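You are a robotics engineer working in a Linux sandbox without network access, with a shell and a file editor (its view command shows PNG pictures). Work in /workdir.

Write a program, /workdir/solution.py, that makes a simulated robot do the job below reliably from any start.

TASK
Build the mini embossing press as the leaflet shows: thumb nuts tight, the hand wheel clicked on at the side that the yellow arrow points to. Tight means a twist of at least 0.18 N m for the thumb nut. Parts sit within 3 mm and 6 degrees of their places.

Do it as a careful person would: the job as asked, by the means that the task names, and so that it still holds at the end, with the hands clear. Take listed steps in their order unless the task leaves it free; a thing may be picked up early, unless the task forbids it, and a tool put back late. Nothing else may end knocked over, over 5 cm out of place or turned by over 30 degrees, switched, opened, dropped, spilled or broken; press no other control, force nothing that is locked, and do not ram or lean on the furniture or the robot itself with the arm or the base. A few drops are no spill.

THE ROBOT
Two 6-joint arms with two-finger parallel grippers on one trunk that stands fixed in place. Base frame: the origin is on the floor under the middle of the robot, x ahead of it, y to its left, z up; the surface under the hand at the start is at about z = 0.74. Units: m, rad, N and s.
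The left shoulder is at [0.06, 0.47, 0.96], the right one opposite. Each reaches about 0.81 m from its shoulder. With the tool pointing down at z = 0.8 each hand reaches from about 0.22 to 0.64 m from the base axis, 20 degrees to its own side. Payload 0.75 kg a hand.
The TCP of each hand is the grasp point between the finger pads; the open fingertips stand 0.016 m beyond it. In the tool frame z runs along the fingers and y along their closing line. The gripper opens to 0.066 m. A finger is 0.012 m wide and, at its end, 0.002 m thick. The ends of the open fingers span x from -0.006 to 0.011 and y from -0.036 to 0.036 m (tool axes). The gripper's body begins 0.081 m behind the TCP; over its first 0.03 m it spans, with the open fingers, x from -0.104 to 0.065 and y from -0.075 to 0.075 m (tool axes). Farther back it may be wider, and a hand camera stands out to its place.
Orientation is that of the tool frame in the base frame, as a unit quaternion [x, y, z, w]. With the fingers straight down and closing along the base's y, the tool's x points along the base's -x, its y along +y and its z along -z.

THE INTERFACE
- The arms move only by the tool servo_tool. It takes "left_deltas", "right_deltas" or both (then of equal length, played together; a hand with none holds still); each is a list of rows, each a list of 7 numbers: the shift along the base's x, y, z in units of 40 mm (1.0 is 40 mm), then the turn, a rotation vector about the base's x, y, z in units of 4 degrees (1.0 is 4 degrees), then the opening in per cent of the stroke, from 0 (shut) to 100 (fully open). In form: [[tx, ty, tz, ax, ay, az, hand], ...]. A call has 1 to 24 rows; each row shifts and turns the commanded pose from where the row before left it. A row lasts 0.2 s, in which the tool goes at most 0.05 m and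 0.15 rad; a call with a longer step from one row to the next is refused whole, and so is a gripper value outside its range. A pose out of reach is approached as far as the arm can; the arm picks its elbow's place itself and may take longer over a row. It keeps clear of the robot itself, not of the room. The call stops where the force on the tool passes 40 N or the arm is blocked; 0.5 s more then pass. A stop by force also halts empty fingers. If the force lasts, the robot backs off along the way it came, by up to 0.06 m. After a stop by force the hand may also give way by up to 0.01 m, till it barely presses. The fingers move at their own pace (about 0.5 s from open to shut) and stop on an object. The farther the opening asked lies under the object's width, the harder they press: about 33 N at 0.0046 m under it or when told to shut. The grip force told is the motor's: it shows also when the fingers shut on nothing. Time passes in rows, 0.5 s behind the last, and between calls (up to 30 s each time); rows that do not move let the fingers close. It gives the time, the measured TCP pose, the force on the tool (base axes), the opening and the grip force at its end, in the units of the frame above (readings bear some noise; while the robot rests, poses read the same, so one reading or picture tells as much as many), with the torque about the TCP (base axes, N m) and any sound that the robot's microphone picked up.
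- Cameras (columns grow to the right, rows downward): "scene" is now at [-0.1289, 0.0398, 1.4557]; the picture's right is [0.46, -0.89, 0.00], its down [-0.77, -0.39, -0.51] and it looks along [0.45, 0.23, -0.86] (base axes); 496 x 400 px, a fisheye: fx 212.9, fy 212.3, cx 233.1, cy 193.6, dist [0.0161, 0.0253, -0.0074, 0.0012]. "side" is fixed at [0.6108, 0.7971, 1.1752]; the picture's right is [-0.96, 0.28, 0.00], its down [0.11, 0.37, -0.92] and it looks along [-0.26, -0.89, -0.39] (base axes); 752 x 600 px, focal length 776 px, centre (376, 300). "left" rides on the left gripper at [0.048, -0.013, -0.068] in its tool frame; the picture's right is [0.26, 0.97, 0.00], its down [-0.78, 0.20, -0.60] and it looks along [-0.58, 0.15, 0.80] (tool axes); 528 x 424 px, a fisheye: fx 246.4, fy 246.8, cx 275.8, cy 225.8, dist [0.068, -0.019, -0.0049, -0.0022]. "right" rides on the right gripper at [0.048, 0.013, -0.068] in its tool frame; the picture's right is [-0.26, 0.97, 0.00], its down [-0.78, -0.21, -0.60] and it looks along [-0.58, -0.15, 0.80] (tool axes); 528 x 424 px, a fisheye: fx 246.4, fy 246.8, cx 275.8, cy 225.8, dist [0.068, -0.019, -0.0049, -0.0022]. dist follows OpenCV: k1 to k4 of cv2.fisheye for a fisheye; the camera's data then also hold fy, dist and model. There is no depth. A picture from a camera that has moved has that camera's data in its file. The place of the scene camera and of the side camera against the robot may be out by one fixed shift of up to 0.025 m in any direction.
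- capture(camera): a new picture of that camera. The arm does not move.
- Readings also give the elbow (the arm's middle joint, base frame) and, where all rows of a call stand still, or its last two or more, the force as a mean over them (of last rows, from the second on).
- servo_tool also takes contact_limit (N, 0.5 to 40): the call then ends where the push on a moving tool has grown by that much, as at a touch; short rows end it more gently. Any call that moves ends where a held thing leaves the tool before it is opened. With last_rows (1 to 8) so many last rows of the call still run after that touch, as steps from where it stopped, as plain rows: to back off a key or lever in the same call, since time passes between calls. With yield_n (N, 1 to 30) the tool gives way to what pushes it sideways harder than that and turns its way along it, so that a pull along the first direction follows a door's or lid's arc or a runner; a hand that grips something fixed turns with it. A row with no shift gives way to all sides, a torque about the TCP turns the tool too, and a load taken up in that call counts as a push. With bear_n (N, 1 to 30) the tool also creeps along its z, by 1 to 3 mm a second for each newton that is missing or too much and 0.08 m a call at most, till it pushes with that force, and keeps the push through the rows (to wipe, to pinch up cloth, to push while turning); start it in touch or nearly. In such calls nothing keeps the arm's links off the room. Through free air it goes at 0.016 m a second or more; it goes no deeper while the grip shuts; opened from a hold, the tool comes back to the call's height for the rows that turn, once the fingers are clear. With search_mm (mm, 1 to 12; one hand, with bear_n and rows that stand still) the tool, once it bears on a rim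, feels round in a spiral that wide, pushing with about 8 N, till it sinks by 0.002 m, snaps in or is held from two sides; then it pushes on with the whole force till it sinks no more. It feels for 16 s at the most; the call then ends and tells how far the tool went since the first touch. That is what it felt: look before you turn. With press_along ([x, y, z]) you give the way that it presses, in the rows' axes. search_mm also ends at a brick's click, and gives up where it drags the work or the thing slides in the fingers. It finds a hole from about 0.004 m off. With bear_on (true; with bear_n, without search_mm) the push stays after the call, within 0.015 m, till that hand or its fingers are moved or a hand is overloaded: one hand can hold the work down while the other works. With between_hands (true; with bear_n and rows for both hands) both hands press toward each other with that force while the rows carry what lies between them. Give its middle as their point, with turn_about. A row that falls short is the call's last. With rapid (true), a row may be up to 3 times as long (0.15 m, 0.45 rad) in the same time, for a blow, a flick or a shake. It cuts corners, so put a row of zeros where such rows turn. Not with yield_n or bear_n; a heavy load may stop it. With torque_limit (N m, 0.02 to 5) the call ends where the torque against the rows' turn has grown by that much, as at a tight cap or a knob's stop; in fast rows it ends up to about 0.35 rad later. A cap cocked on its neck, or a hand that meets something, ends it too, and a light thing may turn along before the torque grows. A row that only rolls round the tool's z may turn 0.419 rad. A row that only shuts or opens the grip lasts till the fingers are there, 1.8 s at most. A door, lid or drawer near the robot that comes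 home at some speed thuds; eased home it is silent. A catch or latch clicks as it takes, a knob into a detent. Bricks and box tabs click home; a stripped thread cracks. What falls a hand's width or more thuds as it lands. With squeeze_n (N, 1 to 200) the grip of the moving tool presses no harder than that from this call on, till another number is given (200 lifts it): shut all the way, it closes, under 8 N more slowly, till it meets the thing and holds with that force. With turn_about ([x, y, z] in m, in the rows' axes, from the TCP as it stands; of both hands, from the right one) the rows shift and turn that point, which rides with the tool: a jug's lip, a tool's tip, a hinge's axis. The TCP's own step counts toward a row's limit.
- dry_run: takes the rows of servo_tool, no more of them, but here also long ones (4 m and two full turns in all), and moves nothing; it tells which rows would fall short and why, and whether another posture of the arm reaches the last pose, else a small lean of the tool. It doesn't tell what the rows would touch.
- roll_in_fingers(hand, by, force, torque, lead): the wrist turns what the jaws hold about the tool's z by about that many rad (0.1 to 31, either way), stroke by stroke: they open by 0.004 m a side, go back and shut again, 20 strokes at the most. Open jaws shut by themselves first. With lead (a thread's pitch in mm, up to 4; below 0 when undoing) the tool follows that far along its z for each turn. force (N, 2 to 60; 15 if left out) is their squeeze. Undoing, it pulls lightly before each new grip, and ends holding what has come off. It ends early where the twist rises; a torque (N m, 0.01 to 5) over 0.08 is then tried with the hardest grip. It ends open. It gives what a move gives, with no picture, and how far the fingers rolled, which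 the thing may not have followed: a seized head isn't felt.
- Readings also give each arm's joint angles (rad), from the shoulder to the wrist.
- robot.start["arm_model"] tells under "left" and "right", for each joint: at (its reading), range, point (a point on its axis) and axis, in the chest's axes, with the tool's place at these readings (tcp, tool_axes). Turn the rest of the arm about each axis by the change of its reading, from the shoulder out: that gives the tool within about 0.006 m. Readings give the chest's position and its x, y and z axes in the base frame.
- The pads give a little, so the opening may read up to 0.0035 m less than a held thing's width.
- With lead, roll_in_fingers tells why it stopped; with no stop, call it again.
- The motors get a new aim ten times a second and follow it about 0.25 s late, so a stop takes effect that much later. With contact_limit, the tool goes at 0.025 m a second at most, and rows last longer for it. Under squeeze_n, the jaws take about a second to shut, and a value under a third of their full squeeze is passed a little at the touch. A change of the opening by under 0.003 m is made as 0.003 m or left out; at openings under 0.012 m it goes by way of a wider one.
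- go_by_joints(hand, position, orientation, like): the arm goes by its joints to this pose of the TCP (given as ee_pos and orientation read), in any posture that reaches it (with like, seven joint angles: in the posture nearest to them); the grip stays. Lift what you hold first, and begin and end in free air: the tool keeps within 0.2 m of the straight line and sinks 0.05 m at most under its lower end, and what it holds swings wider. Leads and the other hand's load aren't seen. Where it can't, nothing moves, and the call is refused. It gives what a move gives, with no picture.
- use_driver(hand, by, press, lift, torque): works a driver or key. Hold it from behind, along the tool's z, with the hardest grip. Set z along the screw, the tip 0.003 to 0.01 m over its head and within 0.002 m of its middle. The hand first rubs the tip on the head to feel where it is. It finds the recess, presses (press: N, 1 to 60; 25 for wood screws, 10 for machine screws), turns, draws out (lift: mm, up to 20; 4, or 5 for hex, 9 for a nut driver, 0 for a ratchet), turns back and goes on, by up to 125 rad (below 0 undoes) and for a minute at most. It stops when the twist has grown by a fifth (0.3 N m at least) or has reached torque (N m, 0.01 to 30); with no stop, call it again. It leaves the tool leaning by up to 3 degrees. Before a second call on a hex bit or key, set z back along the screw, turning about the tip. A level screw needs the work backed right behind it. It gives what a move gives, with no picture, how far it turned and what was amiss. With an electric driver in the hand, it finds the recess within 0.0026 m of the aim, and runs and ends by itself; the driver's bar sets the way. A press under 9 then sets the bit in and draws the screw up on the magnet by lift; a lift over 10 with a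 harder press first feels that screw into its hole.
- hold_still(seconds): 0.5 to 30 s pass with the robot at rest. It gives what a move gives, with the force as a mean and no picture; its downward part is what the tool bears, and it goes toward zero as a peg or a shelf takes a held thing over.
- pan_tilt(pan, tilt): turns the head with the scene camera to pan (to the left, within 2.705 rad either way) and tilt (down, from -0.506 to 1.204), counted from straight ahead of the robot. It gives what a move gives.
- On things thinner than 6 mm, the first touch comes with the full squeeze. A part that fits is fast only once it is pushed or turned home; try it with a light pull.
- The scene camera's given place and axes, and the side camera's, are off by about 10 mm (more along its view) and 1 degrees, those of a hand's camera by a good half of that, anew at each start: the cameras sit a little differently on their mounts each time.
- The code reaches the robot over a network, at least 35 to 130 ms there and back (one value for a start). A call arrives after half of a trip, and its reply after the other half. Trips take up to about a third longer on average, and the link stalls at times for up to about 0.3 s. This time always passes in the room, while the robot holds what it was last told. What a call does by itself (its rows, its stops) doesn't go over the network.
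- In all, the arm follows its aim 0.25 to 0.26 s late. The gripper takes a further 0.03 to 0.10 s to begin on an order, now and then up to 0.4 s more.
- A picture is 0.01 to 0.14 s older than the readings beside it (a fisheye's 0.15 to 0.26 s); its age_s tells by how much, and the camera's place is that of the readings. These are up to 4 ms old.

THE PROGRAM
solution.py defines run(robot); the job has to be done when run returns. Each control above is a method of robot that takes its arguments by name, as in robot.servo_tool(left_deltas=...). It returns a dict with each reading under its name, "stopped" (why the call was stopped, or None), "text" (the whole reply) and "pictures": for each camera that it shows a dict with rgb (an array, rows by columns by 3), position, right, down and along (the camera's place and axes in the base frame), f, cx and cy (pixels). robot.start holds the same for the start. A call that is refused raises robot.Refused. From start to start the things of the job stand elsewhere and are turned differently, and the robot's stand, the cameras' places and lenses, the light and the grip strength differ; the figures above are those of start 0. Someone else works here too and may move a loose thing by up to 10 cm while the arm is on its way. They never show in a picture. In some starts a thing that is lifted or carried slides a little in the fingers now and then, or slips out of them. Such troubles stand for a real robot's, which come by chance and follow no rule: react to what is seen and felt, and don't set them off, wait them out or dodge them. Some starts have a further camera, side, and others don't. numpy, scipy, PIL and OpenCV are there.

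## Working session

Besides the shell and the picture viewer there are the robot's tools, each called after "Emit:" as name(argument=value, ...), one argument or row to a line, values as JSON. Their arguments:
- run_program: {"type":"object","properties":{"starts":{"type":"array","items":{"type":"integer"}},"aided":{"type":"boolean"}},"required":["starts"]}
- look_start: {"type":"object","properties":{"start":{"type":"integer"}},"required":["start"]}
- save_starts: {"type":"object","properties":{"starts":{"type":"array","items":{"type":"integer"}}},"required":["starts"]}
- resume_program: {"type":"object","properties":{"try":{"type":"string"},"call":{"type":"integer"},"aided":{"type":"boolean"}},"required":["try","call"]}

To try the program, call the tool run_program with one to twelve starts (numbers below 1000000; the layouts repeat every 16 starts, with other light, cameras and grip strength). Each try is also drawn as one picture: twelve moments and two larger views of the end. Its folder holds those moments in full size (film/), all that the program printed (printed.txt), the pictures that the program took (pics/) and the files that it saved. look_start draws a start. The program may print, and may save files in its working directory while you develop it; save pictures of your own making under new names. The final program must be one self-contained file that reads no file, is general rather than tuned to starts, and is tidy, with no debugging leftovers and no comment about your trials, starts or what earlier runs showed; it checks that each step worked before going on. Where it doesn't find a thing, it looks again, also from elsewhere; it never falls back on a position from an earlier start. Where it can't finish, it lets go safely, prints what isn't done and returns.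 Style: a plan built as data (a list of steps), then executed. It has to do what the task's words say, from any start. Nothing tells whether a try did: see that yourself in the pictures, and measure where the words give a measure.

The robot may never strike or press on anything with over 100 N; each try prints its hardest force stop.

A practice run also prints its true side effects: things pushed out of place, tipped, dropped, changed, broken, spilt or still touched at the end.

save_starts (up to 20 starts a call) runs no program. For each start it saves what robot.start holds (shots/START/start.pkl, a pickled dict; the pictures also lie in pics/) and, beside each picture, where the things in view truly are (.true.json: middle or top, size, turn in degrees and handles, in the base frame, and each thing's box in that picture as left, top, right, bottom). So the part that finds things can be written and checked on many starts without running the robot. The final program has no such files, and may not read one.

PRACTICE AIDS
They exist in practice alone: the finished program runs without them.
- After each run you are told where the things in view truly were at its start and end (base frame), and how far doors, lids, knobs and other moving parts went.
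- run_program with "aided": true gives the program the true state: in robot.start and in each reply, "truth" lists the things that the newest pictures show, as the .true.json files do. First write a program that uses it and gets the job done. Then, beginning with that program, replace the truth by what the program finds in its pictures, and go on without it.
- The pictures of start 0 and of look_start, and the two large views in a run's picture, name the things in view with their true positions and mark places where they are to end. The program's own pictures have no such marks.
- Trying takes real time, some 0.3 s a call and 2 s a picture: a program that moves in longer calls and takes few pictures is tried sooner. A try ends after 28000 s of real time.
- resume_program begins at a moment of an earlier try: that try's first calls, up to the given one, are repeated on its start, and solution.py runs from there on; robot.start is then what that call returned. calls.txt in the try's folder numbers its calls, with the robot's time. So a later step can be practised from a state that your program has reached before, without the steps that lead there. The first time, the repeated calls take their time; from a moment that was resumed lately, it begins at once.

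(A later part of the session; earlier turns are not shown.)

```bash
cd /workdir && cat src/g_cell.py src/h_survey.py
```

```text
# ---------------------------------------------------------------- moving and looking

class Trouble(Exception):
    """Something did not go as it should."""


ROOM = 18 * MM
LIFTS = [np.array([0, shoulder, elbow, 0, pitch, 0]) for shoulder, elbow, pitch in
         ((0, 0, 0), (-0.15, 0, 0.15), (-0.4, 0.3, 0.1), (-0.3, 0, 0.3), (-0.7, 0.5, 0.2))]


class Lookouts:
    """The poses, well above everything on the table, from which one hand may take a picture."""

    def __init__(self, hand, view):
        self.hand, self.view = hand, view
        self.tools = hand.leaning(*np.meshgrid(
            np.arange(0.25, 0.63, 0.04), hand.side * np.arange(-0.14, 0.57, 0.04), (0.925, 0.975),
            np.arange(0, 360, 30) * DEG, np.array([0, 15, 30, 42]) * DEG)).reshape(-1, 4, 4)
        self.update(np.inf)

    def update(self, farthest):
        """Keep those that the arm reaches as now calibrated, and map the part of the picture between the fingers."""
        hand, view = self.hand, self.view
        q = hand.solve(self.tools)
        usable = (hand.comfort(q) > 0.1) & (self.tools[:, 0, 3] < farthest)
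        self.q, self.cameras = q[usable], self.tools[usable] @ hand.eye()
        rows, columns = np.nonzero(view.valid)
        ends = apply(hand.eye(), view.rays(np.c_[columns, rows]))
        fingers = Solids.joined([finger.solids(4 * MM) for finger in hand.gripper(np.eye(4), OPEN)[:2]])
        free = np.zeros(view.valid.shape, np.uint8)
        free[rows, columns] = fingers.hit(hand.eye()[:3, 3], ends) > 1
        self.margin = cv2.distanceTransform(free, cv2.DIST_L2, 5) / view.focal[0]

    def sight(self, points):
        """For each lookout and point: how far off it is, and by what angle it is clear of fingers and frame."""
        local = (points - self.cameras[:, None, :3, 3]) @ self.cameras[:, :3, :3]
        return np.linalg.norm(local, axis=-1), self.margin[self.view.cell(self.view.pixels(local))]

    def ranked(self, body, hiders, bonus=1):
        """The numbers of good lookouts for a body, best first."""
        distance, margin = (v[:, 0] for v in self.sight(body.middle()[None]))
        merit = np.clip(margin / (0.1 + body.shape.reach / distance), 0, 1) * bonus / distance
        shortlist, points = np.argsort(-merit)[:800:4], body.hull()[::4]
        shown = [(hiders.hit(self.cameras[k, :3, 3], points) > 1).mean() for k in shortlist]
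        return shortlist[np.argsort(-merit[shortlist] * shown)]

    def varied(self, centre, radius, farthest, count, taken):
        """Postures that all show a ball, as unlike each other and those already taken as can be."""
        distance, margin = (v[:, 0] for v in self.sight(centre[None]))
        spare = np.minimum(margin - radius / distance, 2 * (farthest - distance))
        q = self.q[spare >= min(0, np.sort(spare)[-8 * count])]
        scale, chosen = np.array([2, 1.5, 1.5, 1.5, 1.5, 0.6]), []
        for _ in range(count):
            others = np.array(taken + chosen or [q.mean(0)])
            chosen.append(q[np.linalg.norm((q[:, None] - others) * scale, axis=2).min(1).argmax()])
        return chosen


class Cell:
    """The robot, and what it knows of the things before it."""

    def __init__(self, robot):
        self.robot = robot
        self.hands = [Hand(robot.start, name) for name in HANDS]
        self.lookouts = {hand: Lookouts(hand, View(robot.start["pictures"][hand.name])) for hand in self.hands}
        self.furniture = Body("furniture", np.eye(4))
        self.things = []

    def other(self, hand):
        return self.hands[hand is self.hands[0]]

    def command(self, tool, **arguments):
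        reply = getattr(self.robot, tool)(**arguments)
        for hand in self.hands:
            hand.read(reply)
            hand.carry()
        return reply

    def play(self, rows, still=1, **options):
        """Send each hand its rows. Returns the last reply; a stop raises Trouble."""
        count = max(map(len, rows.values())) + still
        rows = {hand.name + "_deltas": own + [[0] * 6 + own[-1][6:]] * (count - len(own))
                for hand, own in rows.items()}
        for first in range(0, count, 24):
            reply = self.command("servo_tool", **{name: own[first:first + 24] for name, own in rows.items()}, **options)
            if reply["stopped"]:
                for hand in self.hands:
                    if hand.name + "_deltas" in rows:
                        hand.forget_aim()
                raise Trouble(reply["stopped"])
        return reply

    def lead(self, hand, path, still=1):
        """Lead an arm along a path of joint angles."""
        if not np.isfinite(path).all():
            raise Trouble("out of reach")
        return self.play({hand: hand.rows(path)}, still)

    def follow(self, hand, path, still=1):
        """The same for a free arm, which has no strain in it wherever it ends."""
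        self.lead(hand, path, still)
        hand.want = hand.q

    def slide(self, hand, T, speed=0.012):
        self.follow(hand, hand.line(hand.T, T, speed))

    def set_fingers(self, hand, opening):
        hand.opening = opening
        self.play({hand: hand.rows_to(hand.aim)})

    def obstacles(self, hand=None, but=()):
        """Everything that stands about, with the other arm if a hand is given."""
        arm = self.other(hand).bodies() if hand else []
        return Bulk([body for body in [self.furniture] + self.things + arm if body not in but])

    def route(self, hand, goal):
        """A path to a posture that keeps clear of everything, or None."""
        load = [Body(hand.load.kind, hand.grasp)] if hand.load else []
        world = self.obstacles(hand, [hand.load])
        gripper, forearm = Bulk(hand.gripper(np.eye(4), max(hand.gap, hand.opening)) + load), \
            Bulk([Body("forearm", np.eye(4))])

        def room(q):
            return min(world.clearance(gripper, hand.tool(q), ROOM), world.clearance(forearm, hand.forearm(q), ROOM))

        ends = [(hand.tool(q)[:3, 3], room(q)) for q in (hand.q, goal)]

        def clear(q):
            place = hand.tool(q)[:3, 3]
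            wanted = min(ROOM, *(gap - 2 * MM + 0.15 * np.linalg.norm((place - end)[:2]) for end, gap in ends))
            return room(q) >= wanted and (hand.comfort(q) > min(0, hand.comfort(hand.q)) - 0.1)

        @functools.lru_cache(None)
        def passable(a, b):
            return all(clear(q) for q in hand.swing(np.array(a), np.array(b), 0.015, 0.1))

        def exits(q):
            T = hand.tool(q)
            firsts = [q] + [hand.solve(U) for U in (shifted(T, 0.05 * Z), shifted(T, 0.09 * Z), backed(T, 0.06))]
            return [[q, first, first + up] for first in firsts if np.isfinite(first).all() for up in LIFTS]

        def length(marks):
            legs = np.linalg.norm(np.diff(marks, axis=0), axis=1)
            return legs.sum() + 0.1 * np.count_nonzero(legs)

        for marks in sorted((out + back[::-1] for out in exits(hand.q) for back in exits(goal)), key=length):
            legs = [(a, b) for a, b in zip(marks, marks[1:]) if (a != b).any()]
            if all(passable(tuple(a), tuple(b)) for a, b in sorted(legs, key=lambda leg: length(leg))):
                return [q for a, b in legs for q in hand.swing(a, b)] or [goal]
        return None

    def travel(self, hand, goal):
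        """Go to a posture, after sending the other arm home if it is in the way."""
        if not np.isfinite(goal).all():
            raise Trouble("out of reach")
        arm = Bulk(hand.gripper(hand.tool(goal), OPEN) + [Body("forearm", hand.forearm(goal))])
        crowded = arm.clearance(Bulk(self.other(hand).bodies()), np.eye(4), 2 * ROOM) < 2 * ROOM
        path = None if crowded else self.route(hand, goal)
        if path is None:
            self.park(self.other(hand))
            path = self.route(hand, goal)
        if path is None:
            raise Trouble("no clear way for the " + hand.name + " arm")
        self.follow(hand, path, 2)

    def park(self, hand):
        home = hand.solve(hand.leaning(0.33, 0.38 * hand.side, 1.0, -0.4 * hand.side, 0))
        if np.abs(hand.q - home).max() > 0.1:
            path = self.route(hand, home)
            if path is None:
                raise Trouble("no clear way home for the " + hand.name + " arm")
            self.follow(hand, path, 0)

    def snap(self, hand):
        view = View(self.robot.capture(camera=hand.name)["pictures"][hand.name], hand)
        hand.reread(view.q)
        view.gap, view.beside = hand.gap, [body.solids() for body in self.other(hand).bodies()[:3]]
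        self.mask_fingers(view, 1 * MM)
        return view

    def mask_fingers(self, view, margin):
        view.hiders = view.beside + [finger.solids(margin)
                                     for finger in view.arm.gripper(view.arm.tool(view.q), view.gap)[:2]]

    def tour(self, hand, postures):
        """Take a picture in each of these postures, nearest first."""
        views, postures = [], list(postures)
        while postures:
            goal = postures.pop(int(np.abs(np.array(postures) - hand.q).max(1).argmin()))
            try:
                self.travel(hand, goal)
            except Trouble:
                continue
            views.append(self.snap(hand))
        return views

    def inspect(self, body):
        """A picture of a body from each hand that can get near enough."""
        hiders = self.obstacles(but=[body] + body.riders).solids
        views = []
        for hand, lookouts in self.lookouts.items():
            best = lookouts.ranked(body, hiders)[0]
            if np.linalg.norm(lookouts.cameras[best, :3, 3] - body.middle()) < 0.4:
                hand.opening = OPEN
                views += self.tour(hand, [lookouts.q[best]])
        return views
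# ---------------------------------------------------------------- the first survey

KIT = dict(leaflet=1, frame=2, bed=2, bridge=1, wheel=1, nut=4, block=2, rubber=1, steel=1)
TABLE_LOW, TABLE_HIGH = np.array([0.2, -0.62]), np.array([0.72, 0.62])
LEVEL = np.diag(1 / np.array([0.05, 0.05, 1e-5, 1e-5, 1e-5, 0.2]) ** 2)


def levelled(T, z):
    return pose([*T[:2, 3], z], about(2, np.arctan2(T[1, 0], T[0, 0])))


class Survey(Cell):
    """Finds the things on the table, and with them how the arms and their cameras truly stand."""

    def glimpse_base(self):
        """Where the head camera roughly sees the base."""
        for pan in (0, 0.35, -0.35):
            self.command("pan_tilt", pan=pan, tilt=0.9)
            view = View(self.robot.capture(camera="scene")["pictures"]["scene"])
            for guess in guesses_at("base", [view], TABLE_LOW, TABLE_HIGH, [], 1):
                return guess.T[:3, 3]
        raise Trouble("the base is not in sight")

    def balance(self, views, place):
        """Take each camera's colours against the grey of the board round the base."""
        points = ground(place - 0.17, place + 0.17, BOARD_TOP).reshape(-1, 3)
        for hand in self.hands:
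            own = [view for view in views if view.arm is hand]
            rgb = np.concatenate([view.smooth[view.cell(view.project(points[view.sees(points)]))] for view in own])
            hand.grey = np.median(rgb[(np.abs(tones(rgb, USUAL_GREY)) < [0.25, 0.15, 0.6]).all(1)], 0)
            for view in own:
                view.sort_colours(hand.grey)

    def adjust(self, views, bodies, reaches):
        """Fit arms, views and bodies together. The first body stays level at its height."""
        for reach in reaches:
            for body in bodies:
                body.loosen(10 * MM, 0.2)
            bodies[0].info = LEVEL
            sightings = fit(views, bodies, self.hands + views + bodies, [reach], self.things)
            for view in views:
                self.mask_fingers(view, 1 * MM)
        return sightings

    def calibrate(self, place):
        """Look at the base from many sides until both arms' errors are known. Returns the pictures."""
        views, sights = [], {}
        for _ in range(3):
            for hand in self.hands:
                if sum(view.arm is hand for view in sights) < 4:
                    self.park(self.other(hand))
                    taken = [view.q for view in views if view.arm is hand]
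                    views += self.tour(hand, self.lookouts[hand].varied(place + 0.02 * Z, 0.12, 0.33, 7, taken))
            self.balance(views, place)
            for view in views:
                self.mask_fingers(view, 5 * MM)
                for seen in find("base", 1, [view], place - 0.17, place + 0.17, []) if view not in sights else []:
                    sights[view] = seen.T
        if any(sum(view.arm is hand for view in sights) < 2 for hand in self.hands):
            raise Trouble("a hand camera does not find the base")
        poses = list(sights.values())
        base = Body("base", levelled(min(poses, key=lambda T: sum(apart(T, U)[0] for U in poses)), BOARD_TOP + 16 * MM))
        self.things = [base]
        for view, T in sights.items():
            T = min(T, T @ pose(R=about(2, np.pi)), key=lambda U: apart(U, base.T)[1])
            view.T = base.T @ inv(T) @ view.T
        for shift, turn in ((20 * MM, 5 * DEG), (3 * MM, 1 * DEG), (0.2 * MM, 0.05 * DEG)):
            for view in sights:
                view.info = sigmas(shift, turn)
            self.adjust(list(sights), [base], [4])
        for view in views:
            view.T = view.arm.camera(view.q)
        self.adjust(views, [base], [8, 5, 3, 2])
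        self.things = [right_way_round(base, views, [])]
        return views

    def cover(self, low, high, views, wanted):
        """More pictures, until every spot of an area has been in about that many from near by."""
        points = ground(low, high, BOARD_TOP + 0.02)[::10, ::10].reshape(-1, 3)

        def worth(distance):
            return np.clip((0.42 - distance) / 0.14, 0, 1)

        lack = np.full(len(points), float(wanted))
        for view in views:
            lack -= view.sees(points) * worth(np.linalg.norm(points - view.T[:3, 3], axis=1))
        offers, chosen = {}, {hand: [] for hand in self.hands}
        for hand, lookouts in self.lookouts.items():
            distance, margin = lookouts.sight(points)
            offers[hand] = worth(distance) * (margin > 0.08)
        for _ in range(14):
            gains = {hand: offer @ np.maximum(lack, 0) ** 2 for hand, offer in offers.items()}
            hand = max(gains, key=lambda hand: gains[hand].max())
            if gains[hand].max() < 0.05 * len(points):
                break
            best, cameras = gains[hand].argmax(), self.lookouts[hand].cameras[:, :3, 3]
            chosen[hand].append(self.lookouts[hand].q[best])
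            lack = lack - offers[hand][best]
            offers[hand][np.linalg.norm(cameras - cameras[best], axis=1) < 0.07] = 0
        return [view for hand, postures in chosen.items() for view in self.tour(hand, postures)]

    def known(self, kind):
        return [thing for thing in self.things if thing.kind == kind]

    def loose(self, *kinds):
        return [thing for thing in self.things
                if thing.kind in (kinds or KIT) and thing.kind != "leaflet" and not thing.carrier]

    def besides(self, *bodies):
        """The things that may hide others."""
        return [thing for thing in self.things if thing.kind != "board" and thing not in bodies]

    def lacking(self):
        return {kind: count - len(self.known(kind)) for kind, count in KIT.items() if len(self.known(kind)) < count}

    def find_lacking(self, views, low, high, level=BOARD_TOP):
        for kind, count in self.lacking().items():
            beyond = 0.3 * X[:2] * (kind == "leaflet")
            self.things += find(kind, count, views, low + beyond, high + beyond, self.besides(), level)

    def find_board(self, views):
        for board in find("board", 1, views, self.low - 0.05, self.high + 0.05, self.things):
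            board.T = levelled(board.T, BOARD_TOP)
            board.T = board.T @ pose(R=about(2, np.pi * (board.T[0, 0] < 0)))
            self.things.insert(0, board)
            self.adjust(views, self.things, [6, 4, 2])
            self.things.append(Body("cradles", board.T))
            self.things[-1].ride(board)

    def survey(self, step):
        """Calibrate the arms and find all the parts."""
        for hand in self.hands:
            self.park(hand)
        place = self.glimpse_base()
        for lookouts in self.lookouts.values():
            lookouts.update(place[0] + 0.07)
        views = self.calibrate(place)
        self.base = self.things[0]
        place = self.base.T[:3, 3]
        for lookouts in self.lookouts.values():
            lookouts.update(place[0] + 0.07)
        self.low, self.high = place[:2] - [0.24, 0.43], place[:2] + [0.19, 0.43]
        for wanted in (2.5, 4, 5.5):
            views += self.cover(self.low, self.high, views, wanted)
            if not self.known("board"):
                self.find_board(views)
            self.find_lacking(views, self.low, self.high)
            self.adjust(views, [thing for thing in self.things if not thing.carrier], [4, 3, 2, 2])
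            if self.known("board") and not self.lacking():
                break
        if not self.known("board"):
            raise Trouble("the board is not in sight")
        for lookouts in self.lookouts.values():
            lookouts.update(place[0] + 0.1)

    def find_press(self, views):
        """Find the press again, with all that it carries, wherever it has got to."""
        base, others = self.base, self.besides(self.base, *self.base.riders)
        before = base.T
        guesses = [levelled(guess.T @ pose(R=about(2, turn)), before[2, 3]) for turn in (0, np.pi)
                   for guess in guesses_at("base", views, before[:2, 3] - 0.2, before[:2, 3] + 0.2, others, 12)]
        best, least = before, 0
        for T in [before] + [T for T in guesses if apart(T, before)[1] < 1.2]:
            base.put(T)
            quality = confirm(base.loosen(20 * MM, [0.02, 0.02, 0.3]), views, others)
            if quality > least:
                best, least = base.T, quality
            if quality > CLEARLY_SEEN:
                break
        base.put(best if least > SEEN else before)

    def take_stock(self, seats=()):
        """Look over the table again, and find afresh whatever is no longer where it was.
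        A part that has gone may also have fallen into one of these seats, or on the press."""
        views = self.cover(self.low, self.high, [], 3)
        self.find_press(views)
        for part in self.loose():
            if confirm(part.loosen(4 * MM, 0.15), views, self.besides(part)) < SURE:
                self.things.remove(part)
        note("  lacking", self.lacking())
        for wanted in (4.5, 6, 7.5):
            for kind, place in seats:
                part = Body(kind, self.base.T @ place).loosen(3 * MM, 0.05)
                if kind in self.lacking() and confirm(part, views, self.besides()) > SURE:
                    self.things.append(part)
            self.find_lacking(views, self.low - 0.06, self.high + 0.06)
            for height in (0, 36 * MM, 90 * MM):
                place = self.base.T[:3, 3]
                self.find_lacking(views, place[:2] - 0.11, place[:2] + 0.11, place[2] + height)
            note("  lacking", self.lacking(), len(views))
            if set(self.lacking()) <= {"leaflet"}:
                break
            views += self.cover(self.low - 0.04, self.high + 0.04, views, wanted)
```

```bash
cd /workdir && cat src/i_grips.py src/j_handle.py
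```

```text
# ---------------------------------------------------------------- ways to hold the parts

PAD_MIDDLE = 3.5 * MM


def turns(axis, count, flip=None):
    """Poses turned evenly about an axis, and each of them also turned over about `flip`."""
    poses = [pose(R=R) for R in about(axis, np.arange(count) * 2 * np.pi / count)]
    return np.array(poses + [T @ pose(R=about(flip, np.pi)) for T in poses if flip is not None])


class Grips:
    """The ways to pinch one kind of part. Each site gives the point between the pads, the axis
    along which they close, the width there, how far beyond the TCP that point is held (all in mm)
    and a cost. The fingers may come from all round that axis."""

    def __init__(self, symmetries, *sites, middle=PAD_MIDDLE):
        self.symmetries = symmetries
        rows = []
        for centre, across, width, depth, cost in sites:
            first = X if across is Z else Z
            for side, turn in itertools.product(SIDES, np.arange(0, 360, 6) * DEG):
                ahead = rot(across * turn) @ first
                R = np.c_[cross(side * across, ahead), side * across, ahead]
                rows.append((pose(np.array(centre) * MM - R @ [middle, 0, depth * MM], R), width * MM, cost))
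        self.tools, self.widths, self.costs = (np.array(column) for column in zip(*rows))

    def nearest(self, T, like):
        """Of the poses in which the part looks as it does at T, the one nearest to `like`."""
        twins = T @ self.symmetries
        return twins[np.einsum("sij,ij->s", twins[:, :3, :3], like[:3, :3]).argmax()]


GRIPS = dict(
    base=Grips(turns(2, 2), ((49, 0, 10), X, 40, 9, 0), ((65, 0, 10), Y, 8, 9, 1.5)),
    frame=Grips(turns(2, 2), ((19, 0, 62), Y, 18.2, 8, 0), ((21, 0, 69), Y, 18.2, 10, 0.1),
                ((21.7, 0, 73), X, 30.5, 11, 0.8), *(((21.7, y, 45), X, 30.5, 11, 0.8) for y in (-2, 2))),
    bed=Grips(turns(2, 2), ((0, 0, 25), Y, 52, 8, 0), ((12, 0, 26), Y, 52, 9, 0.1), ((20, 0, 28), Y, 52, 10, 0.2),
              ((0, 0, 28), X, 58, 10, 0.3), ((0, 10, 29), X, 58, 10, 0.4), ((0, 17, 29), X, 58, 10, 0.5),
              ((0, 0, 18), Z, 35.7, 8, 0.3)),
    block=Grips(turns(2, 2, 1), ((0, 0, 2), Y, 23.9, 10, 0), ((0, 0, 0), Y, 23.9, 11, 0.05),
                ((0, 0, 0), Z, 24.5, 11, 0.1), ((0, 10.5, 2), X, 20.6, 10, 0.4)),
    rubber=Grips(turns(1, 36, 2), *(((0, y, 0), X, 32, 11, cost) for y, cost in ((0, 0), (12, 0.15), (22, 0.4)))),
    steel=Grips(turns(1, 36), ((0, -1, 0), X, 32, 10.5, 0)),
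    bridge=Grips(turns(2, 2), ((0, 0, 20), X, 13.2, 10, 0), ((0, 0, 21), Y, 29.8, 10, 0.1)),
    nut=Grips(turns(2, 18), ((0, 0, 0), X, 25.6, 12, 0), middle=0),
    ball=Grips(turns(2, 36), ((0, 0, 1), X, 32, 13, 0), ((0, 0, 3), X, 32, 15, 0.5)),
    wheel=Grips(turns(1, 24), ((0, -18, 0), X, 53.4, 9, 0), ((0, -18, 18), Y, 19.9, 9, 0.2)),
)
RESTS = dict(POSTURES, frame=POSTURES["frame"][:2], bed=POSTURES["bed"][:2], bridge=POSTURES["bridge"][:1],
             nut=POSTURES["nut"][:1], wheel=POSTURES["wheel"][1:])
ROLLERS = ("rubber", "steel")
PLAYS = np.array([8, 5.5, 3.5]) * MM
BACK_OFF = 45 * MM
REST_LIFT = 25 * MM * Z
HOP_COST = 0.8
GRIPPER_CORNERS = np.array([(-1, 0, 16), (9.5, 0, 16), (-114, 0, -95), (62, 0, -72)]) * MM


class Spot:
    """One pose of a part, where it comes from or goes to by `lift`, with the cost of every way to
    hold it there: by hand, symmetry and grip. Clearances are checked only when a way is wanted.
    With `twist` the fingers come askew by that angle, and turn the part on the table as they close.
    With `anyhow` they take it like a ball, whichever of its edges they meet."""

    def __init__(self, cell, part, T, lift=REST_LIFT, twist=0, anyhow=False):
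        self.cell, self.part, self.T, self.lift, self.anyhow = cell, part, T, lift, anyhow
        self.grips = GRIPS["ball" if anyhow else part.kind]
        stance = pose(T[:3, 3]) if anyhow else nudged(T, np.r_[0 * Z, twist * Z])
        self.tools = stance @ self.grips.symmetries[:, None] @ self.grips.tools
        self.cost = np.full((2,) + self.tools.shape[:2], np.inf)
        self.openings, self.world = {}, None
        lowest = (self.tools[..., 2, :3] @ GRIPPER_CORNERS.T).min(-1) + self.tools[..., 2, 3] \
            - np.abs(self.tools[..., 2, 1]) * self.grips.widths / 2
        above = (self.tools[..., 2, 2] < -0.2) & (lowest > min(BOARD_TOP, apply(T, part.shape.hull)[:, 2].min()) + MM)
        tools = self.tools[above]
        lifted = tools + pose(lift) - np.eye(4)
        for cost, hand in zip(self.cost, cell.hands):
            comfort = np.minimum(hand.comfort(hand.solve(tools)), hand.comfort(hand.solve(lifted)))
            strain = np.exp(-np.maximum(comfort, 0) / 0.12) + 0.3 * np.arccos(-tools[:, 2, 2].clip(-1, 1)) ** 2
            cost[above] = np.where(comfort > 0.03, strain, np.inf)
        self.charge(self.grips.costs / 2 + 2 * abs(twist))

    def charge(self, extra):
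        """Add to the cost of each way."""
        self.cost += extra
        self.least = self.cost.min(1)
        return self

    def room(self, hand, tool, width):
        """The clearance of the gripper as it comes and goes, and the opening that gives most of it."""
        if self.world is None:
            others = [body for body in [self.cell.furniture] + self.cell.things
                      if body is not self.part and not (body.kind == "cradles" and self.part.kind in ROLLERS)]
            self.world = Bulk(others), Bulk(others + [Body(self.part.kind, self.T)])

        def along(world, opening, way):
            gripper, gap = hand.bulk(opening), PLAYS[0]
            for share in (0, 0.15, 0.35, 0.6, 1):
                gap = gap if gap < MM else min(gap, world.clearance(gripper, shifted(tool, way * share), gap))
            return gap

        best, widest = 0, None
        carrying = along(self.world[0], width, self.lift)
        for play in PLAYS:
            opening = min(width + 2 * play, OPEN)
            gap = best < min(play, carrying) and along(self.world[1], opening, -tool[:3, 2] * BACK_OFF)
            if gap > best:
                best, widest = gap, opening
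        return min(best, carrying), widest

    def way(self, h, g):
        """The cheapest way with this hand and grip that has room, if any has."""
        while True:
            way = h, self.cost[h, :, g].argmin(), g
            if np.isinf(self.cost[way]) or way in self.openings:
                return way
            gap, self.openings[way] = self.room(self.cell.hands[h], self.tools[way[1:]], self.grips.widths[g])
            self.cost[way] += (2.5 * MM / gap) ** 2 - 0.1 if gap > 1.3 * MM else np.inf
            self.least[h, g] = self.cost[h, :, g].min()
            if np.isfinite(self.cost[way]):
                return way


class Hop:
    """One hand takes a part at one spot and puts it down at another. `take` and `leave`
    are the tool's poses in the part's frame there, which differ by a symmetry at most."""

    def __init__(self, source, target, h, g):
        self.source, self.target = source, target
        self.hand, self.width = source.cell.hands[h], source.grips.widths[g]
        ways = [(spot, spot.way(h, g)) for spot in (source, target)]
        self.cost = sum(spot.cost[way] for spot, way in ways)
        self.take, self.leave = (inv(spot.T) @ spot.tools[way[1:]] for spot, way in ways)
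        self.take_opening, self.leave_opening = (spot.openings.get(way) for spot, way in ways)


def cheapest_chain(stages, budget):
    """Cheap hops through one spot of each stage, and their cost; none if that exceeds the budget."""
    best, patience = None, 30
    for _ in range(1500):
        tables = [np.array([spot.least.ravel() for spot in stage]) for stage in stages]
        holding = [tables[0]]
        for table in tables[1:-1]:
            holding.append(table + (table + holding[-1].min(0)).min(1, keepdims=True) + HOP_COST)
        total = tables[-1] + holding[-1].min(0)
        if not patience or total.min() > budget - 0.02:
            break
        chain, to = [], total.min(1).argmin()
        for n in range(len(stages) - 2, -1, -1):
            since, way = np.unravel_index((holding[n] + tables[n + 1][to]).argmin(), holding[n].shape)
            chain.insert(0, Hop(stages[n][since], stages[n + 1][to], *divmod(way, tables[0].shape[1] // 2)))
            to = since
        cost = sum(hop.cost + HOP_COST for hop in chain) - HOP_COST
        if cost < budget:
            best, budget = chain, cost
        patience -= cost < budget + 1.5
    return best, budget


def free_places(cell, part, kept_free=()):
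    """Places on the board where the part can be set down to be taken afresh."""
    board, = cell.known("board")
    reach = np.linalg.norm((part.shape.hull - part.shape.middle)[:, :2], axis=1).max()
    places = apply(board.T, ground([-0.15 + reach, -0.32 + reach], [0.15 - reach, 0.32 - reach], 0)[::2, ::2].reshape(-1, 3))
    others = [thing for thing in [*cell.things, *kept_free] if thing not in (board, part)]
    free = cKDTree(np.concatenate([thing.hull() for thing in others])[:, :2]).query(places[:, :2])[0] - reach
    for thing in others:
        free[thing.solids().contain(places + 5 * MM * Z)] = 0
    far = np.max([np.linalg.norm(places - hand.shoulder, axis=1) for hand in cell.hands], 0)
    merit, chosen = np.where(free > 12 * MM, np.minimum(free, 0.04) - 0.15 * far, -np.inf), []
    while len(chosen) < 5 and np.isfinite(merit.max()):
        chosen.append(places[merit.argmax()])
        merit[np.linalg.norm(places - chosen[-1], axis=1) < 0.08] = -np.inf
    return chosen


def resting_spots(cell, part, kept_free=()):
    return [Spot(cell, part, lying(part.kind, about(2, turn * DEG) @ R, place))
            for place in free_places(cell, part, kept_free) for R, angles in RESTS[part.kind] for turn in angles]


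def plan_hops(cell, targets):
    """How best to bring a part to one of these spots: straight there, or by way of one or two rests.
    A block that no good grip reaches is first brought nearer anyhow."""
    best, cost = None, 9.0
    ends, rests = {}, {}
    for spot in targets:
        ends.setdefault(spot.part, []).append(spot)
    for stops, part in itertools.product(range(3), ends):
        if cost > stops * (HOP_COST + 0.4) + 0.6:
            if stops and part not in rests:
                rests[part] = resting_spots(cell, part)
            if not stops or rests[part]:
                twists = np.arange(-24, 25, 12) * DEG if part.kind == "bridge" else [0]
                sources = [Spot(cell, part, part.T, twist=twist) for twist in twists]
                chain, cost = cheapest_chain([sources] + [rests.get(part)] * stops + [ends[part]], cost)
                best = chain or best
    for part in ends:
        if part.kind == "block" and cost > 4 and np.linalg.norm(part.T[:2, 3] - cell.known("board")[0].T[:2, 3], np.inf) > 0.14:
            nearer = [Spot(cell, part, lying("block", part.T[:3, :3], place), anyhow=True) for place in free_places(cell, part)]
            chain, extra = cheapest_chain([[Spot(cell, part, part.T, anyhow=True)], nearer], cost - 2.5)
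            best, cost = chain or best, extra + 2.5
    return best, cost
# ---------------------------------------------------------------- taking and setting down

ROUGH = np.r_[1.3 * MM, 1.3 * MM, 1.3 * MM, 1.5 * DEG, 1.5 * DEG, 1.5 * DEG]


class Handler(Survey):
    """Takes parts up and sets them down."""

    def miss(self, hand, goal, point):
        """The shift at a point, and the turn, that would take the tool to the goal."""
        motion = goal @ inv(hand.T)
        return np.r_[apply(motion, point) - point, rotvec(motion[:3, :3])]

    def bring(self, hand, goal, point=None, tolerance=ROUGH, tries=3):
        """Move the tool straight to a pose near by, and trim it by the readings."""
        point = goal[:3, 3] if point is None else point
        if (np.abs(self.miss(hand, goal, point)) > 3 * ROUGH).any():
            self.slide(hand, goal)
        for _ in range(tries):
            miss = self.miss(hand, goal, point)
            note("   trim", miss[:3] / MM, miss[3:] / DEG)
            if (np.abs(miss) <= tolerance).all():
                break
            step = hand.trim(miss, point - hand.T[:3, 3], tolerance)
            self.follow(hand, [hand.want + step * share for share in eased(1)], 2)

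    def lean(self, hand, goal, speed, still=2):
        """Lead the tool straight to a pose that it may not get to, keeping count of the strain."""
        self.lead(hand, hand.line(hand.tool(hand.want), goal, speed), still)

    def locate(self, views, thing, nudges):
        """Fit a thing to new pictures, starting afresh from each nudge in turn until it matches them well."""
        before, best, least = thing.T, thing.T, SEEN
        for nudge in nudges:
            thing.put(nudged(before, nudge))
            quality = match(fit(views, [thing] + thing.riders, [thing], (14, 9, 5, 3, 2), self.things))
            if quality > least:
                best, least = thing.T, quality
            if quality > CLEARLY_SEEN:
                break
        note("  locate", thing.kind, round(least, 2), round(quality, 2), between(before, best)[:3] / MM, between(before, best)[3:] / DEG, nudge.any())
        thing.put(best)
        if least == SEEN:
            raise Trouble("the " + thing.kind + " is not where it should be")

    def locate_resting(self, views, thing, doubt):
        thing.loosen([doubt, doubt, 2 * MM], np.array([0.7, 0.7, 4]) * MM / thing.shape.reach)
        ring = [np.r_[about(2, turn) @ X * radius, 0 * Z] for radius in (1.5 * doubt, 3 * doubt) for turn in np.arange(6)]
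        self.locate(views, thing, [np.zeros(6)] + ring)

    def check_load(self, hand):
        """See how the part lies between the fingers."""
        part, anyhow = hand.load, hand.hop.source.anyhow
        if abs(hand.gap - hand.hop.width + 1.5 * MM) > (13 if anyhow else 5) * MM:
            raise Trouble("the " + part.kind + " is not properly in the hand")
        if anyhow:
            return
        view = self.snap(hand)
        hand.loosen_load(3 * MM, 6 * DEG)
        slips = [pose(X * x + Z * z, about(1, turn * DEG)) for turn in (0, 10, -10, 22, -22)
                 for x, z in np.array([(0, 0), (0, 5), (5, 0), (-5, 0)]) * MM]
        self.locate([view], part, [between(part.T, hand.T @ slip @ hand.grasp) for slip in slips])
        hand.grasp = inv(hand.T) @ part.T

    def pinch(self, hop):
        """Close the fingers on a part, correcting the way to it by pictures."""
        hand, part = hop.hand, hop.source.part
        self.park(self.other(hand))
        hand.opening = hop.take_opening
        self.travel(hand, hand.solve(backed(part.T @ hop.take, BACK_OFF)))
        planned = part.T
        for back, doubt in ((32 * MM, 4 * MM), (0, 1.5 * MM)):
            self.locate_resting([self.snap(hand)], part, doubt)
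            if np.greater(apart(planned, part.T), (8 * MM, 10 * DEG)).any():
                raise Trouble("the " + part.kind + " has been moved")
            self.bring(hand, backed(part.T @ hop.take, back))
        self.set_fingers(hand, 0)
        note("  gap", round(hand.gap / MM, 1), round(hop.width / MM, 1))
        hand.want = hand.q

    def take(self, hop):
        hand = hop.hand
        self.pinch(hop)
        hand.load, hand.hop, hand.way_out = hop.source.part, hop, None
        hand.grasp = hand.meant = inv(hop.leave)
        self.slide(hand, shifted(hand.T, hop.source.lift + 8 * MM * Z))
        self.check_load(hand)

    def let_go(self, hand, opening):
        """Take the strain off the arm, open the fingers and draw them back."""
        self.play({hand: hand.easing()}, 0)
        hand.load = None
        self.set_fingers(hand, opening)
        hand.want = hand.q
        self.slide(hand, backed(hand.T, BACK_OFF))

    def set_down(self, hop):
        hand, part, spot = hop.hand, hop.source.part, hop.target
        self.travel(hand, hand.solve(shifted(spot.T, spot.lift) @ inv(hand.grasp)))
        self.check_load(hand)
        self.bring(hand, shifted(spot.T, 4 * MM * Z) @ inv(hand.grasp))
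        self.lean(hand, shifted(spot.T, -2 * MM * Z) @ inv(hand.grasp), 3 * MM)
        self.let_go(hand, hop.leave_opening)
        part.T = spot.T
        if spot.anyhow:
            return self.take_stock()
        self.locate_resting([self.snap(hand)], part, 4 * MM)

    def put_back(self, hand):
        """Free a hand after a mishap: what it still holds goes back to where it was taken from."""
        hand.forget_aim()
        if hand.load and hand.gap > 5 * MM:
            part, hop = hand.load, hand.hop
            try:
                if hand.way_out is not None:
                    self.slide(hand, shifted(hand.T, hand.way_out * (hand.way_out @ (hand.clear_at - hand.T[:3, 3]))), 4 * MM)
                origin = hop.source.T @ hop.take
                self.travel(hand, hand.solve(shifted(origin, hop.source.lift)))
                self.slide(hand, shifted(origin, 3 * MM * Z), 4 * MM)
            finally:
                self.let_go(hand, hop.take_opening)
                part.T = hop.source.T
        elif hand.load:
            hand.load.T, hand.load = hand.hop.source.T, None
        elif hand.opening < hand.gap:
            self.let_go(hand, min(hand.gap + 12 * MM, OPEN))
```

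```bash
cd /workdir && cat src/k_fit.py src/l_press.py src/m_plan.py
```

```text
# ---------------------------------------------------------------- fitting parts into the press

HOVER = 14 * MM
SKIM = 2.5 * MM


class Fitter(Handler):
    """Lines a held part up with its seat, with both hand cameras, and slides it home."""

    def seat(self, step, height=0.0):
        """The pose of a step's part, this far out from its seat."""
        return self.base.T @ pose(np.array(step.place) * MM + step.out * height)

    def outward(self, step):
        return self.base.T[:3, :3] @ step.out

    def tool_for(self, hand, step, height):
        grasp = hand.grasp
        if step.action == "screw_on":
            grasp = pose(grasp[:3, 3], turn_to(grasp[:3, 2], -Z) @ grasp[:3, :3])
        return self.seat(step, height) @ inv(grasp)

    def offset(self, part, step):
        """How far a part is from its seat: shift and turn, in the press's axes."""
        return between(inv(self.base.T) @ self.seat(step), inv(self.base.T) @ part.T)

    def height(self, part, step):
        return self.offset(part, step)[:3] @ step.out

    def post_observer(self, hand, part, tools):
        """Bring the other hand's camera to where it sees a part, clear of this hand at these tool poses."""
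        other, lookouts = self.other(hand), self.lookouts[self.other(hand)]
        swept = Bulk([body for T in tools for body in hand.gripper(T, OPEN)]
                     + [Body("forearm", hand.forearm(q)) for q in map(hand.solve, tools) if np.isfinite(q).all()])
        hiders = Solids.joined([body.solids() for body in hand.gripper(tools[0], hand.gap) + self.base.riders])
        sights = unit(part.middle() - lookouts.cameras[:, :3, 3])
        across = np.linalg.norm(cross(sights, unit(part.middle() - (tools[0] @ hand.eye())[:3, 3])), axis=1)
        press_in_view = np.clip(0.3 + lookouts.sight(self.base.T[None, :3, 3])[1][:, 0] / 0.3, 0, 1)
        for k in lookouts.ranked(part, hiders, across * press_in_view):
            q = lookouts.q[k]
            arm = Bulk(other.gripper(other.tool(q), OPEN) + [Body("forearm", other.forearm(q))])
            if swept.clearance(arm, np.eye(4), 0.03) >= 0.03:
                other.opening = OPEN
                path = self.route(other, q)
                if path:
                    self.follow(other, path, 2)
                    note("  observer", round(across[k], 2))
                    return other
        self.park(other)
        return None

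    def measure(self, hand, part, observer, reaches=(6, 4, 3, 2)):
        """Fit the press and a part to the hands' pictures, as the working hand has them."""
        views = [self.snap(arm) for arm in (hand, observer) if arm]
        views[-1].info = sigmas(2 * MM, 0.5 * DEG)
        press = [self.base] + self.base.riders
        before = part.T, self.base.T
        self.base.loosen(2 * MM, 0.7 * DEG)
        if hand.load:
            hand.loosen_load(1.5 * MM, 2 * DEG)
        else:
            part.loosen(1.5 * MM, 2 * DEG)
        sightings = fit(views, press + [part], [self.base, part] + views[1:], reaches, self.things)
        note("  measure", np.array([match([s for s in sightings if s.view is v], b) for v in views for b in (self.base, part)]), between(before[0], part.T)[:3] / MM, between(before[0], part.T)[3:] / DEG, between(before[1], self.base.T)[:3] / MM)
        if hand.load:
            hand.grasp = inv(hand.T) @ part.T
        for body in (self.base, part):
            if match(sightings, body) < SEEN:
                raise Trouble("the " + body.kind + " is not where it should be")

    def astray(self, part, step):
        """By what share of the play the part's leading points would miss their guides."""
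        tips = np.array(step.tips) * MM
        miss = apply(inv(self.seat(step)) @ part.T, tips) - tips
        return np.linalg.norm(miss - np.outer(miss @ step.out, step.out), axis=1).max() / (step.play * MM)

    def line_up(self, hand, step, aside):
        """Swoop down to just over the mouth until the readings say that the part will go in."""
        goal = shifted(self.tool_for(hand, step, step.travel * MM + SKIM), aside)
        for attempt in range(8):
            self.lead(hand, hand.swoop(shifted(goal, self.outward(step) * 9 * MM), goal), 2)
            miss = self.astray(Body(step.kind, shifted(hand.load.T, -aside)), step)
            note("   swoop", round(miss, 2), self.offset(hand.load, step)[:3] / MM, self.offset(hand.load, step)[3:] / DEG)
            if miss < 0.55 + 0.1 * attempt and abs(self.height(hand.load, step) - step.travel * MM - SKIM) < 2 * MM:
                hand.want = hand.q
                return
            if attempt > 1 and miss > 8:
                raise Trouble("the arm is held back")
            hand.want = hand.q + np.clip(hand.want - hand.q, -0.02, 0.02) * (0.35 if attempt else 0)

    def advance(self, hand, step, height, speed):
        """Lead the part to this height over its seat. Tells how far it has stayed short of that."""
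        self.lean(hand, self.tool_for(hand, step, height), speed)
        note("  advance", round(height / MM, 1), self.offset(hand.load, step)[:3] / MM, self.offset(hand.load, step)[3:] / DEG)
        return self.height(hand.load, step) - height

    def dip(self, hand, step, depth):
        """Go straight on by this much."""
        self.lean(hand, shifted(hand.tool(hand.want), -self.outward(step) * depth), 2.5 * MM)
        note("   dip", self.offset(hand.load, step)[:3] / MM, self.offset(hand.load, step)[3:] / DEG)

    def wiggle(self, hand, step, height, size):
        """Bear on the part towards this height and work it to and fro, all round."""
        goal, out = self.tool_for(hand, step, height), self.outward(step)
        petals = [rot(out * turn) @ self.base.T[:3, 0] * size * np.sin(3 * turn) for turn in np.linspace(0, np.pi, 19)]
        self.lead(hand, hand.line(hand.tool(hand.want), goal, 4 * MM) + [hand.solve(shifted(goal, v)) for v in petals], 2)
        note("   wiggle", self.offset(hand.load, step)[:3] / MM, self.offset(hand.load, step)[3:] / DEG)

    def work_down(self, hand, step, observer, end, tries):
        """Lead a part along its guides, wiggling it where it catches. Tells whether it has got there."""
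        catches = 0
        while self.height(hand.load, step) > end + 3 * MM:
            start = self.height(hand.load, step)
            stride = 6 * MM if start > (step.travel - step.ledge - 4) * MM else 14 * MM
            if self.advance(hand, step, max(start - stride, end), 4 * MM) > 3 * MM:
                caught = self.height(hand.load, step)
                self.wiggle(hand, step, max(caught - 6 * MM, end - 2 * MM), (3 + catches % 3) * MM)
                if self.height(hand.load, step) > max(caught - 2.5 * MM, end + 3 * MM):
                    catches += 1
                    self.advance(hand, step, caught + 2 * MM, 4 * MM)
                    self.measure(hand, hand.load, observer)
                    if catches == tries:
                        return False
        return True

    def enter(self, hand, step, observer):
        """Peck at the mouth, each time a little elsewhere, until the part is on its guides; then lead it in."""
        mouth, out = step.travel * MM, self.outward(step)
        for attempt in range(14):
            aside = rot(out * 2.4 * attempt) @ self.base.T[:3, 0] * step.play * MM * min(attempt // 2 * 0.2, 1.2)
            self.line_up(hand, step, aside)
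            self.dip(hand, step, self.height(hand.load, step) - mouth + 5 * MM)
            if self.height(hand.load, step) < mouth - 2 * MM:
                self.measure(hand, hand.load, observer)
                note("  entered", attempt, self.offset(hand.load, step)[:3] / MM, self.offset(hand.load, step)[3:] / DEG)
                if self.height(hand.load, step) < mouth - 2 * MM and self.work_down(hand, step, observer, step.drop * MM, 6):
                    return
            self.advance(hand, step, mouth + 6 * MM, 4 * MM)
            self.measure(hand, hand.load, observer)
        raise Trouble("the " + step.kind + " does not go in")

    def hover(self, hand, step, rolls=(0,)):
        """Bring the held part before its seat, and measure it there. Returns the hand that looks on, if any."""
        part, mouth = hand.load, step.travel * MM
        self.travel(hand, hand.solve(self.tool_for(hand, step, mouth + HOVER)))
        hand.way_out, hand.clear_at = self.outward(step), hand.T[:3, 3]
        self.check_load(hand)
        tools = [self.tool_for(hand, step, height) @ pose(R=about(2, roll)) for height in (mouth + HOVER, 0) for roll in rolls]
        observer = self.post_observer(hand, Body(step.kind, self.seat(step, mouth)), tools + [backed(tools[-1], BACK_OFF)])
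        self.measure(hand, part, observer, (12, 8, 5, 3, 2))
        self.bring(hand, self.tool_for(hand, step, mouth + 7 * MM), tries=1)
        self.measure(hand, part, observer)
        return observer

    def slide_home(self, hop, step):
        hand, part = hop.hand, hop.source.part
        observer = self.hover(hand, step)
        self.enter(hand, step, observer)
        self.let_go(hand, hop.leave_opening)
        part.T = self.seat(step)
        self.measure(hand, part, observer, (10, 6, 4, 3, 2))
        note("  seated", self.offset(part, step)[:3] / MM, self.offset(part, step)[3:] / DEG)
        part.T = self.seat(step)
        part.ride(self.base)
# ---------------------------------------------------------------- moving the press, and fastening

UPRIGHT_REACH = 0.56
WRIST_TURN = 2.6
PLATE = np.array([86, 68]) * MM


class Mechanic(Fitter):

    def best_stand(self):
        """The shift that best brings all studs within reach of an upright hand, and the parts in its way."""
        board, = self.known("board")
        shifts = ground([-0.18, -0.18], [0.03, 0.18], 0)[1::2, 1::2].reshape(-1, 3)
        studs = apply(self.base.T, np.c_[STUDS, np.zeros(4)] * MM) + shifts[:, None]
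        spans = np.array([np.linalg.norm((studs - hand.foot(hand.error)[:3] @ np.r_[hand.shoulder, 1])[..., :2], axis=-1)
                          for hand in self.hands])
        cost = 6 * np.maximum(spans.min(0).max(1) - UPRIGHT_REACH, 0) + 0.5 * spans.mean(2).max(0) \
            + 0.3 * np.linalg.norm(shifts, axis=1) + 0.04 * shifts.any(1)
        corners = apply(self.base.T, np.array([(i * PLATE[0], j * PLATE[1], 0) for i in SIDES for j in SIDES]))
        cost[(np.abs(apply(inv(board.T), corners + shifts[:, None])[..., :2]) > [0.16, 0.33]).any((1, 2))] += 1
        way = (np.linspace(0, 1, 8)[:, None, None] * shifts @ self.base.T[:3, :3])[..., None, :2]
        blocks = {}
        for thing in self.loose() + self.known("cradles"):
            gaps = (np.abs(apply(inv(self.base.T), thing.hull()[::3])[:, :2] - way) - PLATE).max(-1).min(-1)
            blocks[thing] = gaps.min(0) < np.minimum(gaps[0] - 2 * MM, 20 * MM)
            cost += blocks[thing] * dict(nut=0.04, block=0.06, bed=0.08).get(thing.kind, 1)
        best = cost.argmin()
        return shifts[best], [thing for thing, blocked in blocks.items() if blocked[best]]

    def draw_near(self, step):
        """Slide the press towards the arms, after clearing its way."""
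        shift, blockers = self.best_stand()
        note("DRAW", shift, [b.kind for b in blockers], round(self.robot.t), len(self.robot.log))
        ghosts = [Body("base", shifted(self.base.T, shift * share)) for share in (0.5, 1)]
        for part in blockers:
            hops, _ = plan_hops(self, resting_spots(self, part, ghosts))
            self.take(hops[0])
            self.set_down(hops[0])
        if np.linalg.norm(shift) < 5 * MM:
            return
        spot = Spot(self, self.base, self.base.T, 0 * Z).charge(Spot(self, self.base, shifted(self.base.T, shift), 0 * Z).cost)
        hops, _ = cheapest_chain([[spot], [spot]], 12.0)
        if not hops:
            raise Trouble("no way to grip the base")
        hand = hops[0].hand
        self.pinch(hops[0])
        start, grasp = hand.T, inv(hand.T) @ self.base.T
        for _ in range(12):
            left = (start[:3, 3] + shift - hand.T[:3, 3]) * [1, 1, 0.5]
            note("  drag", left / MM, between(hand.T, hand.tool(hand.want))[:3] / MM, between(start, hand.T)[3:] / DEG)
            if np.linalg.norm(left) < 6 * MM or apart(hand.T, hand.tool(hand.want))[0] > 0.09:
                break
            self.lean(hand, shifted(hand.tool(hand.want), unit(left) * np.clip(np.linalg.norm(left), 0.01, 0.04)), 6 * MM)
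        self.play({hand: hand.easing()}, 2)
        self.base.put(levelled(hand.T @ grasp, self.base.T[2, 3]))
        hand.want = hand.q
        self.let_go(hand, hops[0].take_opening)
        self.locate_resting(self.inspect(self.base), self.base, 8 * MM)

    def start_thread(self, hand, step, observer):
        """Set the nut on its stud and turn it by most of a turn, until it holds against a light pull."""
        mouth = step.travel * MM
        for attempt in range(8):
            self.line_up(hand, step, rot(Z * 2.4 * attempt) @ X * 0.15 * MM * attempt)
            self.dip(hand, step, self.height(hand.load, step) - mouth + 4 * MM)
            self.roll(hand, 2 * WRIST_TURN)
            note("  rolled", self.offset(hand.load, step)[:3] / MM, hand.twist)
            low = hand.T
            self.lean(hand, shifted(low, 9 * MM * Z), 3 * MM)
            note("  pulled", self.offset(hand.load, step)[:3] / MM)
            if hand.T[2, 3] < low[2, 3] + 3 * MM:
                return
            self.roll(hand, -2 * WRIST_TURN)
            self.measure(hand, hand.load, observer)
        raise Trouble("the nut does not take the thread")

    def roll(self, hand, turn):
        """Turn the tool about its own axis."""
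        self.lead(hand, [hand.want + np.r_[np.zeros(5), hand.sense * turn * share] for share in eased(abs(turn) / 0.13)])

    def screw_on(self, hop, step):
        hand, nut = hop.hand, hop.source.part
        wrist = hand.solve(self.tool_for(hand, step, 0))[5]
        turn = pose(R=about(2, -WRIST_TURN - hand.sense * wrist))
        hand.grasp, hand.meant = hand.grasp @ turn, hand.meant @ turn
        hand.carry()
        observer = self.hover(hand, step, np.arange(0, 6, 0.7))
        self.start_thread(hand, step, observer)
        self.play({hand: hand.easing()}, 2)
        hand.load = None
        self.set_fingers(hand, 34 * MM)
        hand.want = hand.q
        self.roll(hand, -WRIST_TURN)
        for _ in range(4):
            self.measure(hand, nut, observer)
            note("  nut at", self.offset(nut, step)[:3] / MM, self.offset(nut, step)[3:] / DEG)
            upright = turn_to(hand.T[:3, 2], -self.outward(step)) @ hand.T[:3, :3]
            self.bring(hand, pose(self.seat(step, self.height(nut, step) + 12 * MM)[:3, 3], upright), tolerance=ROUGH / 2)
            reply = self.command("roll_in_fingers", hand=hand.name, by=31, force=20, torque=0.3, lead=1)
            hand.forget_aim()
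            hand.opening = hand.gap
            note("  ROLL", reply["text"].split("\n")[0], [l for l in reply["text"].split("\n") if not l.startswith(("left", "right", "t:", "chest", "head"))])
            nut.T = self.seat(step, inv(self.seat(step))[2] @ hand.T[:, 3] - 12 * MM)
            if "twist" in reply["text"]:
                break
        self.let_go(hand, 40 * MM)
        self.measure(hand, nut, observer)
        note("  seated", self.offset(nut, step)[:3] / MM, self.offset(nut, step)[3:] / DEG)
        nut.ride(self.base)

    def click_on(self, hop, step):
        hand, wheel = hop.hand, hop.source.part
        observer = self.hover(hand, step)
        self.enter(hand, step, observer)
        for push in range(8):
            self.dip(hand, step, 8 * MM)
            self.measure(hand, wheel, observer)
            note("  pushed", self.offset(wheel, step)[:3] / MM, self.offset(wheel, step)[3:] / DEG, self.robot.log[-3][2][hand.name + "_wrist_force"])
            if "click" in self.robot.log[-3][2]["text"]:
                break
        self.let_go(hand, hop.leave_opening)
        self.measure(hand, wheel, observer)
        note("  seated", self.offset(wheel, step)[:3] / MM, self.offset(wheel, step)[3:] / DEG)
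        wheel.ride(self.base)
# ---------------------------------------------------------------- the plan

# A step names what to do and with which part. Then, in mm and in the press's frame: the part's seat, the length
# of its way in, the height from which it may slide home by itself, its leading points, the play they have
# at the mouth, how much farther in a second mouth lies, and the direction in which the part would come out.
Step = collections.namedtuple("Step", "action kind place travel drop tips play ledge out",
                              defaults=[None] * 6 + [0, Z])
FRAME_TIPS, ROLLER_TIPS = [(-27, 0, 0), (27, 0, 0)], [(0, -38, 0), (0, 38, 0)]

PLAN = [
    Step("survey", "kit"),
    Step("draw_near", "base"),
    *(Step("slide_home", "frame", (0, y, 0), 95.3, 0, FRAME_TIPS, 1.1, 7.5) for y in (-48, 48)),
    Step("slide_home", "rubber", (0, 0, 20), 63.5, 2, ROLLER_TIPS, 1.2),
    *(Step("slide_home", "bed", (x, 0, 0), 16, 8, [(-16, 0, 0), (16, 0, 0)], 1.1) for x in (49, -49)),
    *(Step("slide_home", "block", (0, y, 38.2), 52, 8, [(0, -10, -10), (0, 10, -10)], 0.7, 4) for y in (-48, 48)),
    Step("slide_home", "steel", (0, 0, 56.4), 27.1, 0, ROLLER_TIPS, 1.2),
    Step("slide_home", "bridge", (0, 0, 80), 15.5, 0, [(x, y, 0) for x, y in STUDS], 1.1, 7.5),
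    *(Step("screw_on", "nut", (x, y, 95.3), 7.3, 7.3, [(0, 0, -7.3)], 1.0) for x, y in STUDS),
    Step("click_on", "wheel", (0, -64, 56.4), 12.2, 5, [(0, 0, 0)], 1.0, 0, -Y),
]
TRIES = 1


class Builder(Mechanic):

    def targets(self, step):
        lift = self.outward(step) * ((step.travel - step.drop) * MM + HOVER)
        spots = [Spot(self, part, self.seat(step, step.drop * MM), lift) for part in self.loose(step.kind)]
        if step.action == "screw_on":
            return [spot.charge(np.where(spot.tools[..., 2, 2] < -0.999, 0, np.inf)) for spot in spots]
        return spots

    def attempt(self, step):
        if step.place is None:
            return getattr(self, step.action)(step)
        for _ in range(5):
            hops, cost = plan_hops(self, self.targets(step))
            note("STEP", step.kind, step.place, [hop.hand.name + str(round(angle(hop.target.T[:3, :3] @ hop.leave[:3, 2], -Z) / DEG)) for hop in hops or []], round(cost, 2), round(self.robot.t), len(self.robot.log))
            if not hops:
                break
            self.take(hops[0])
            if hops[0].target.lift is not REST_LIFT:
                return getattr(self, step.action)(hops[0], step)
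            self.set_down(hops[0])
        raise Trouble("no way to bring the " + step.kind + " to its place")

    def perform(self, step):
        """Do one step. After a mishap, free the hands, look over the table and try again."""
        for tries_left in range(TRIES, -1, -1):
            try:
                return self.attempt(step)
            except Trouble as trouble:
                note("TROUBLE", trouble, len(self.robot.log), traceback.format_exc().replace("\n", " ").split("in attempt")[-1][-600:])
                if not tries_left:
                    raise
            for hand in self.hands:
                self.put_back(hand)
            if step.action != "survey":
                self.take_stock()
```

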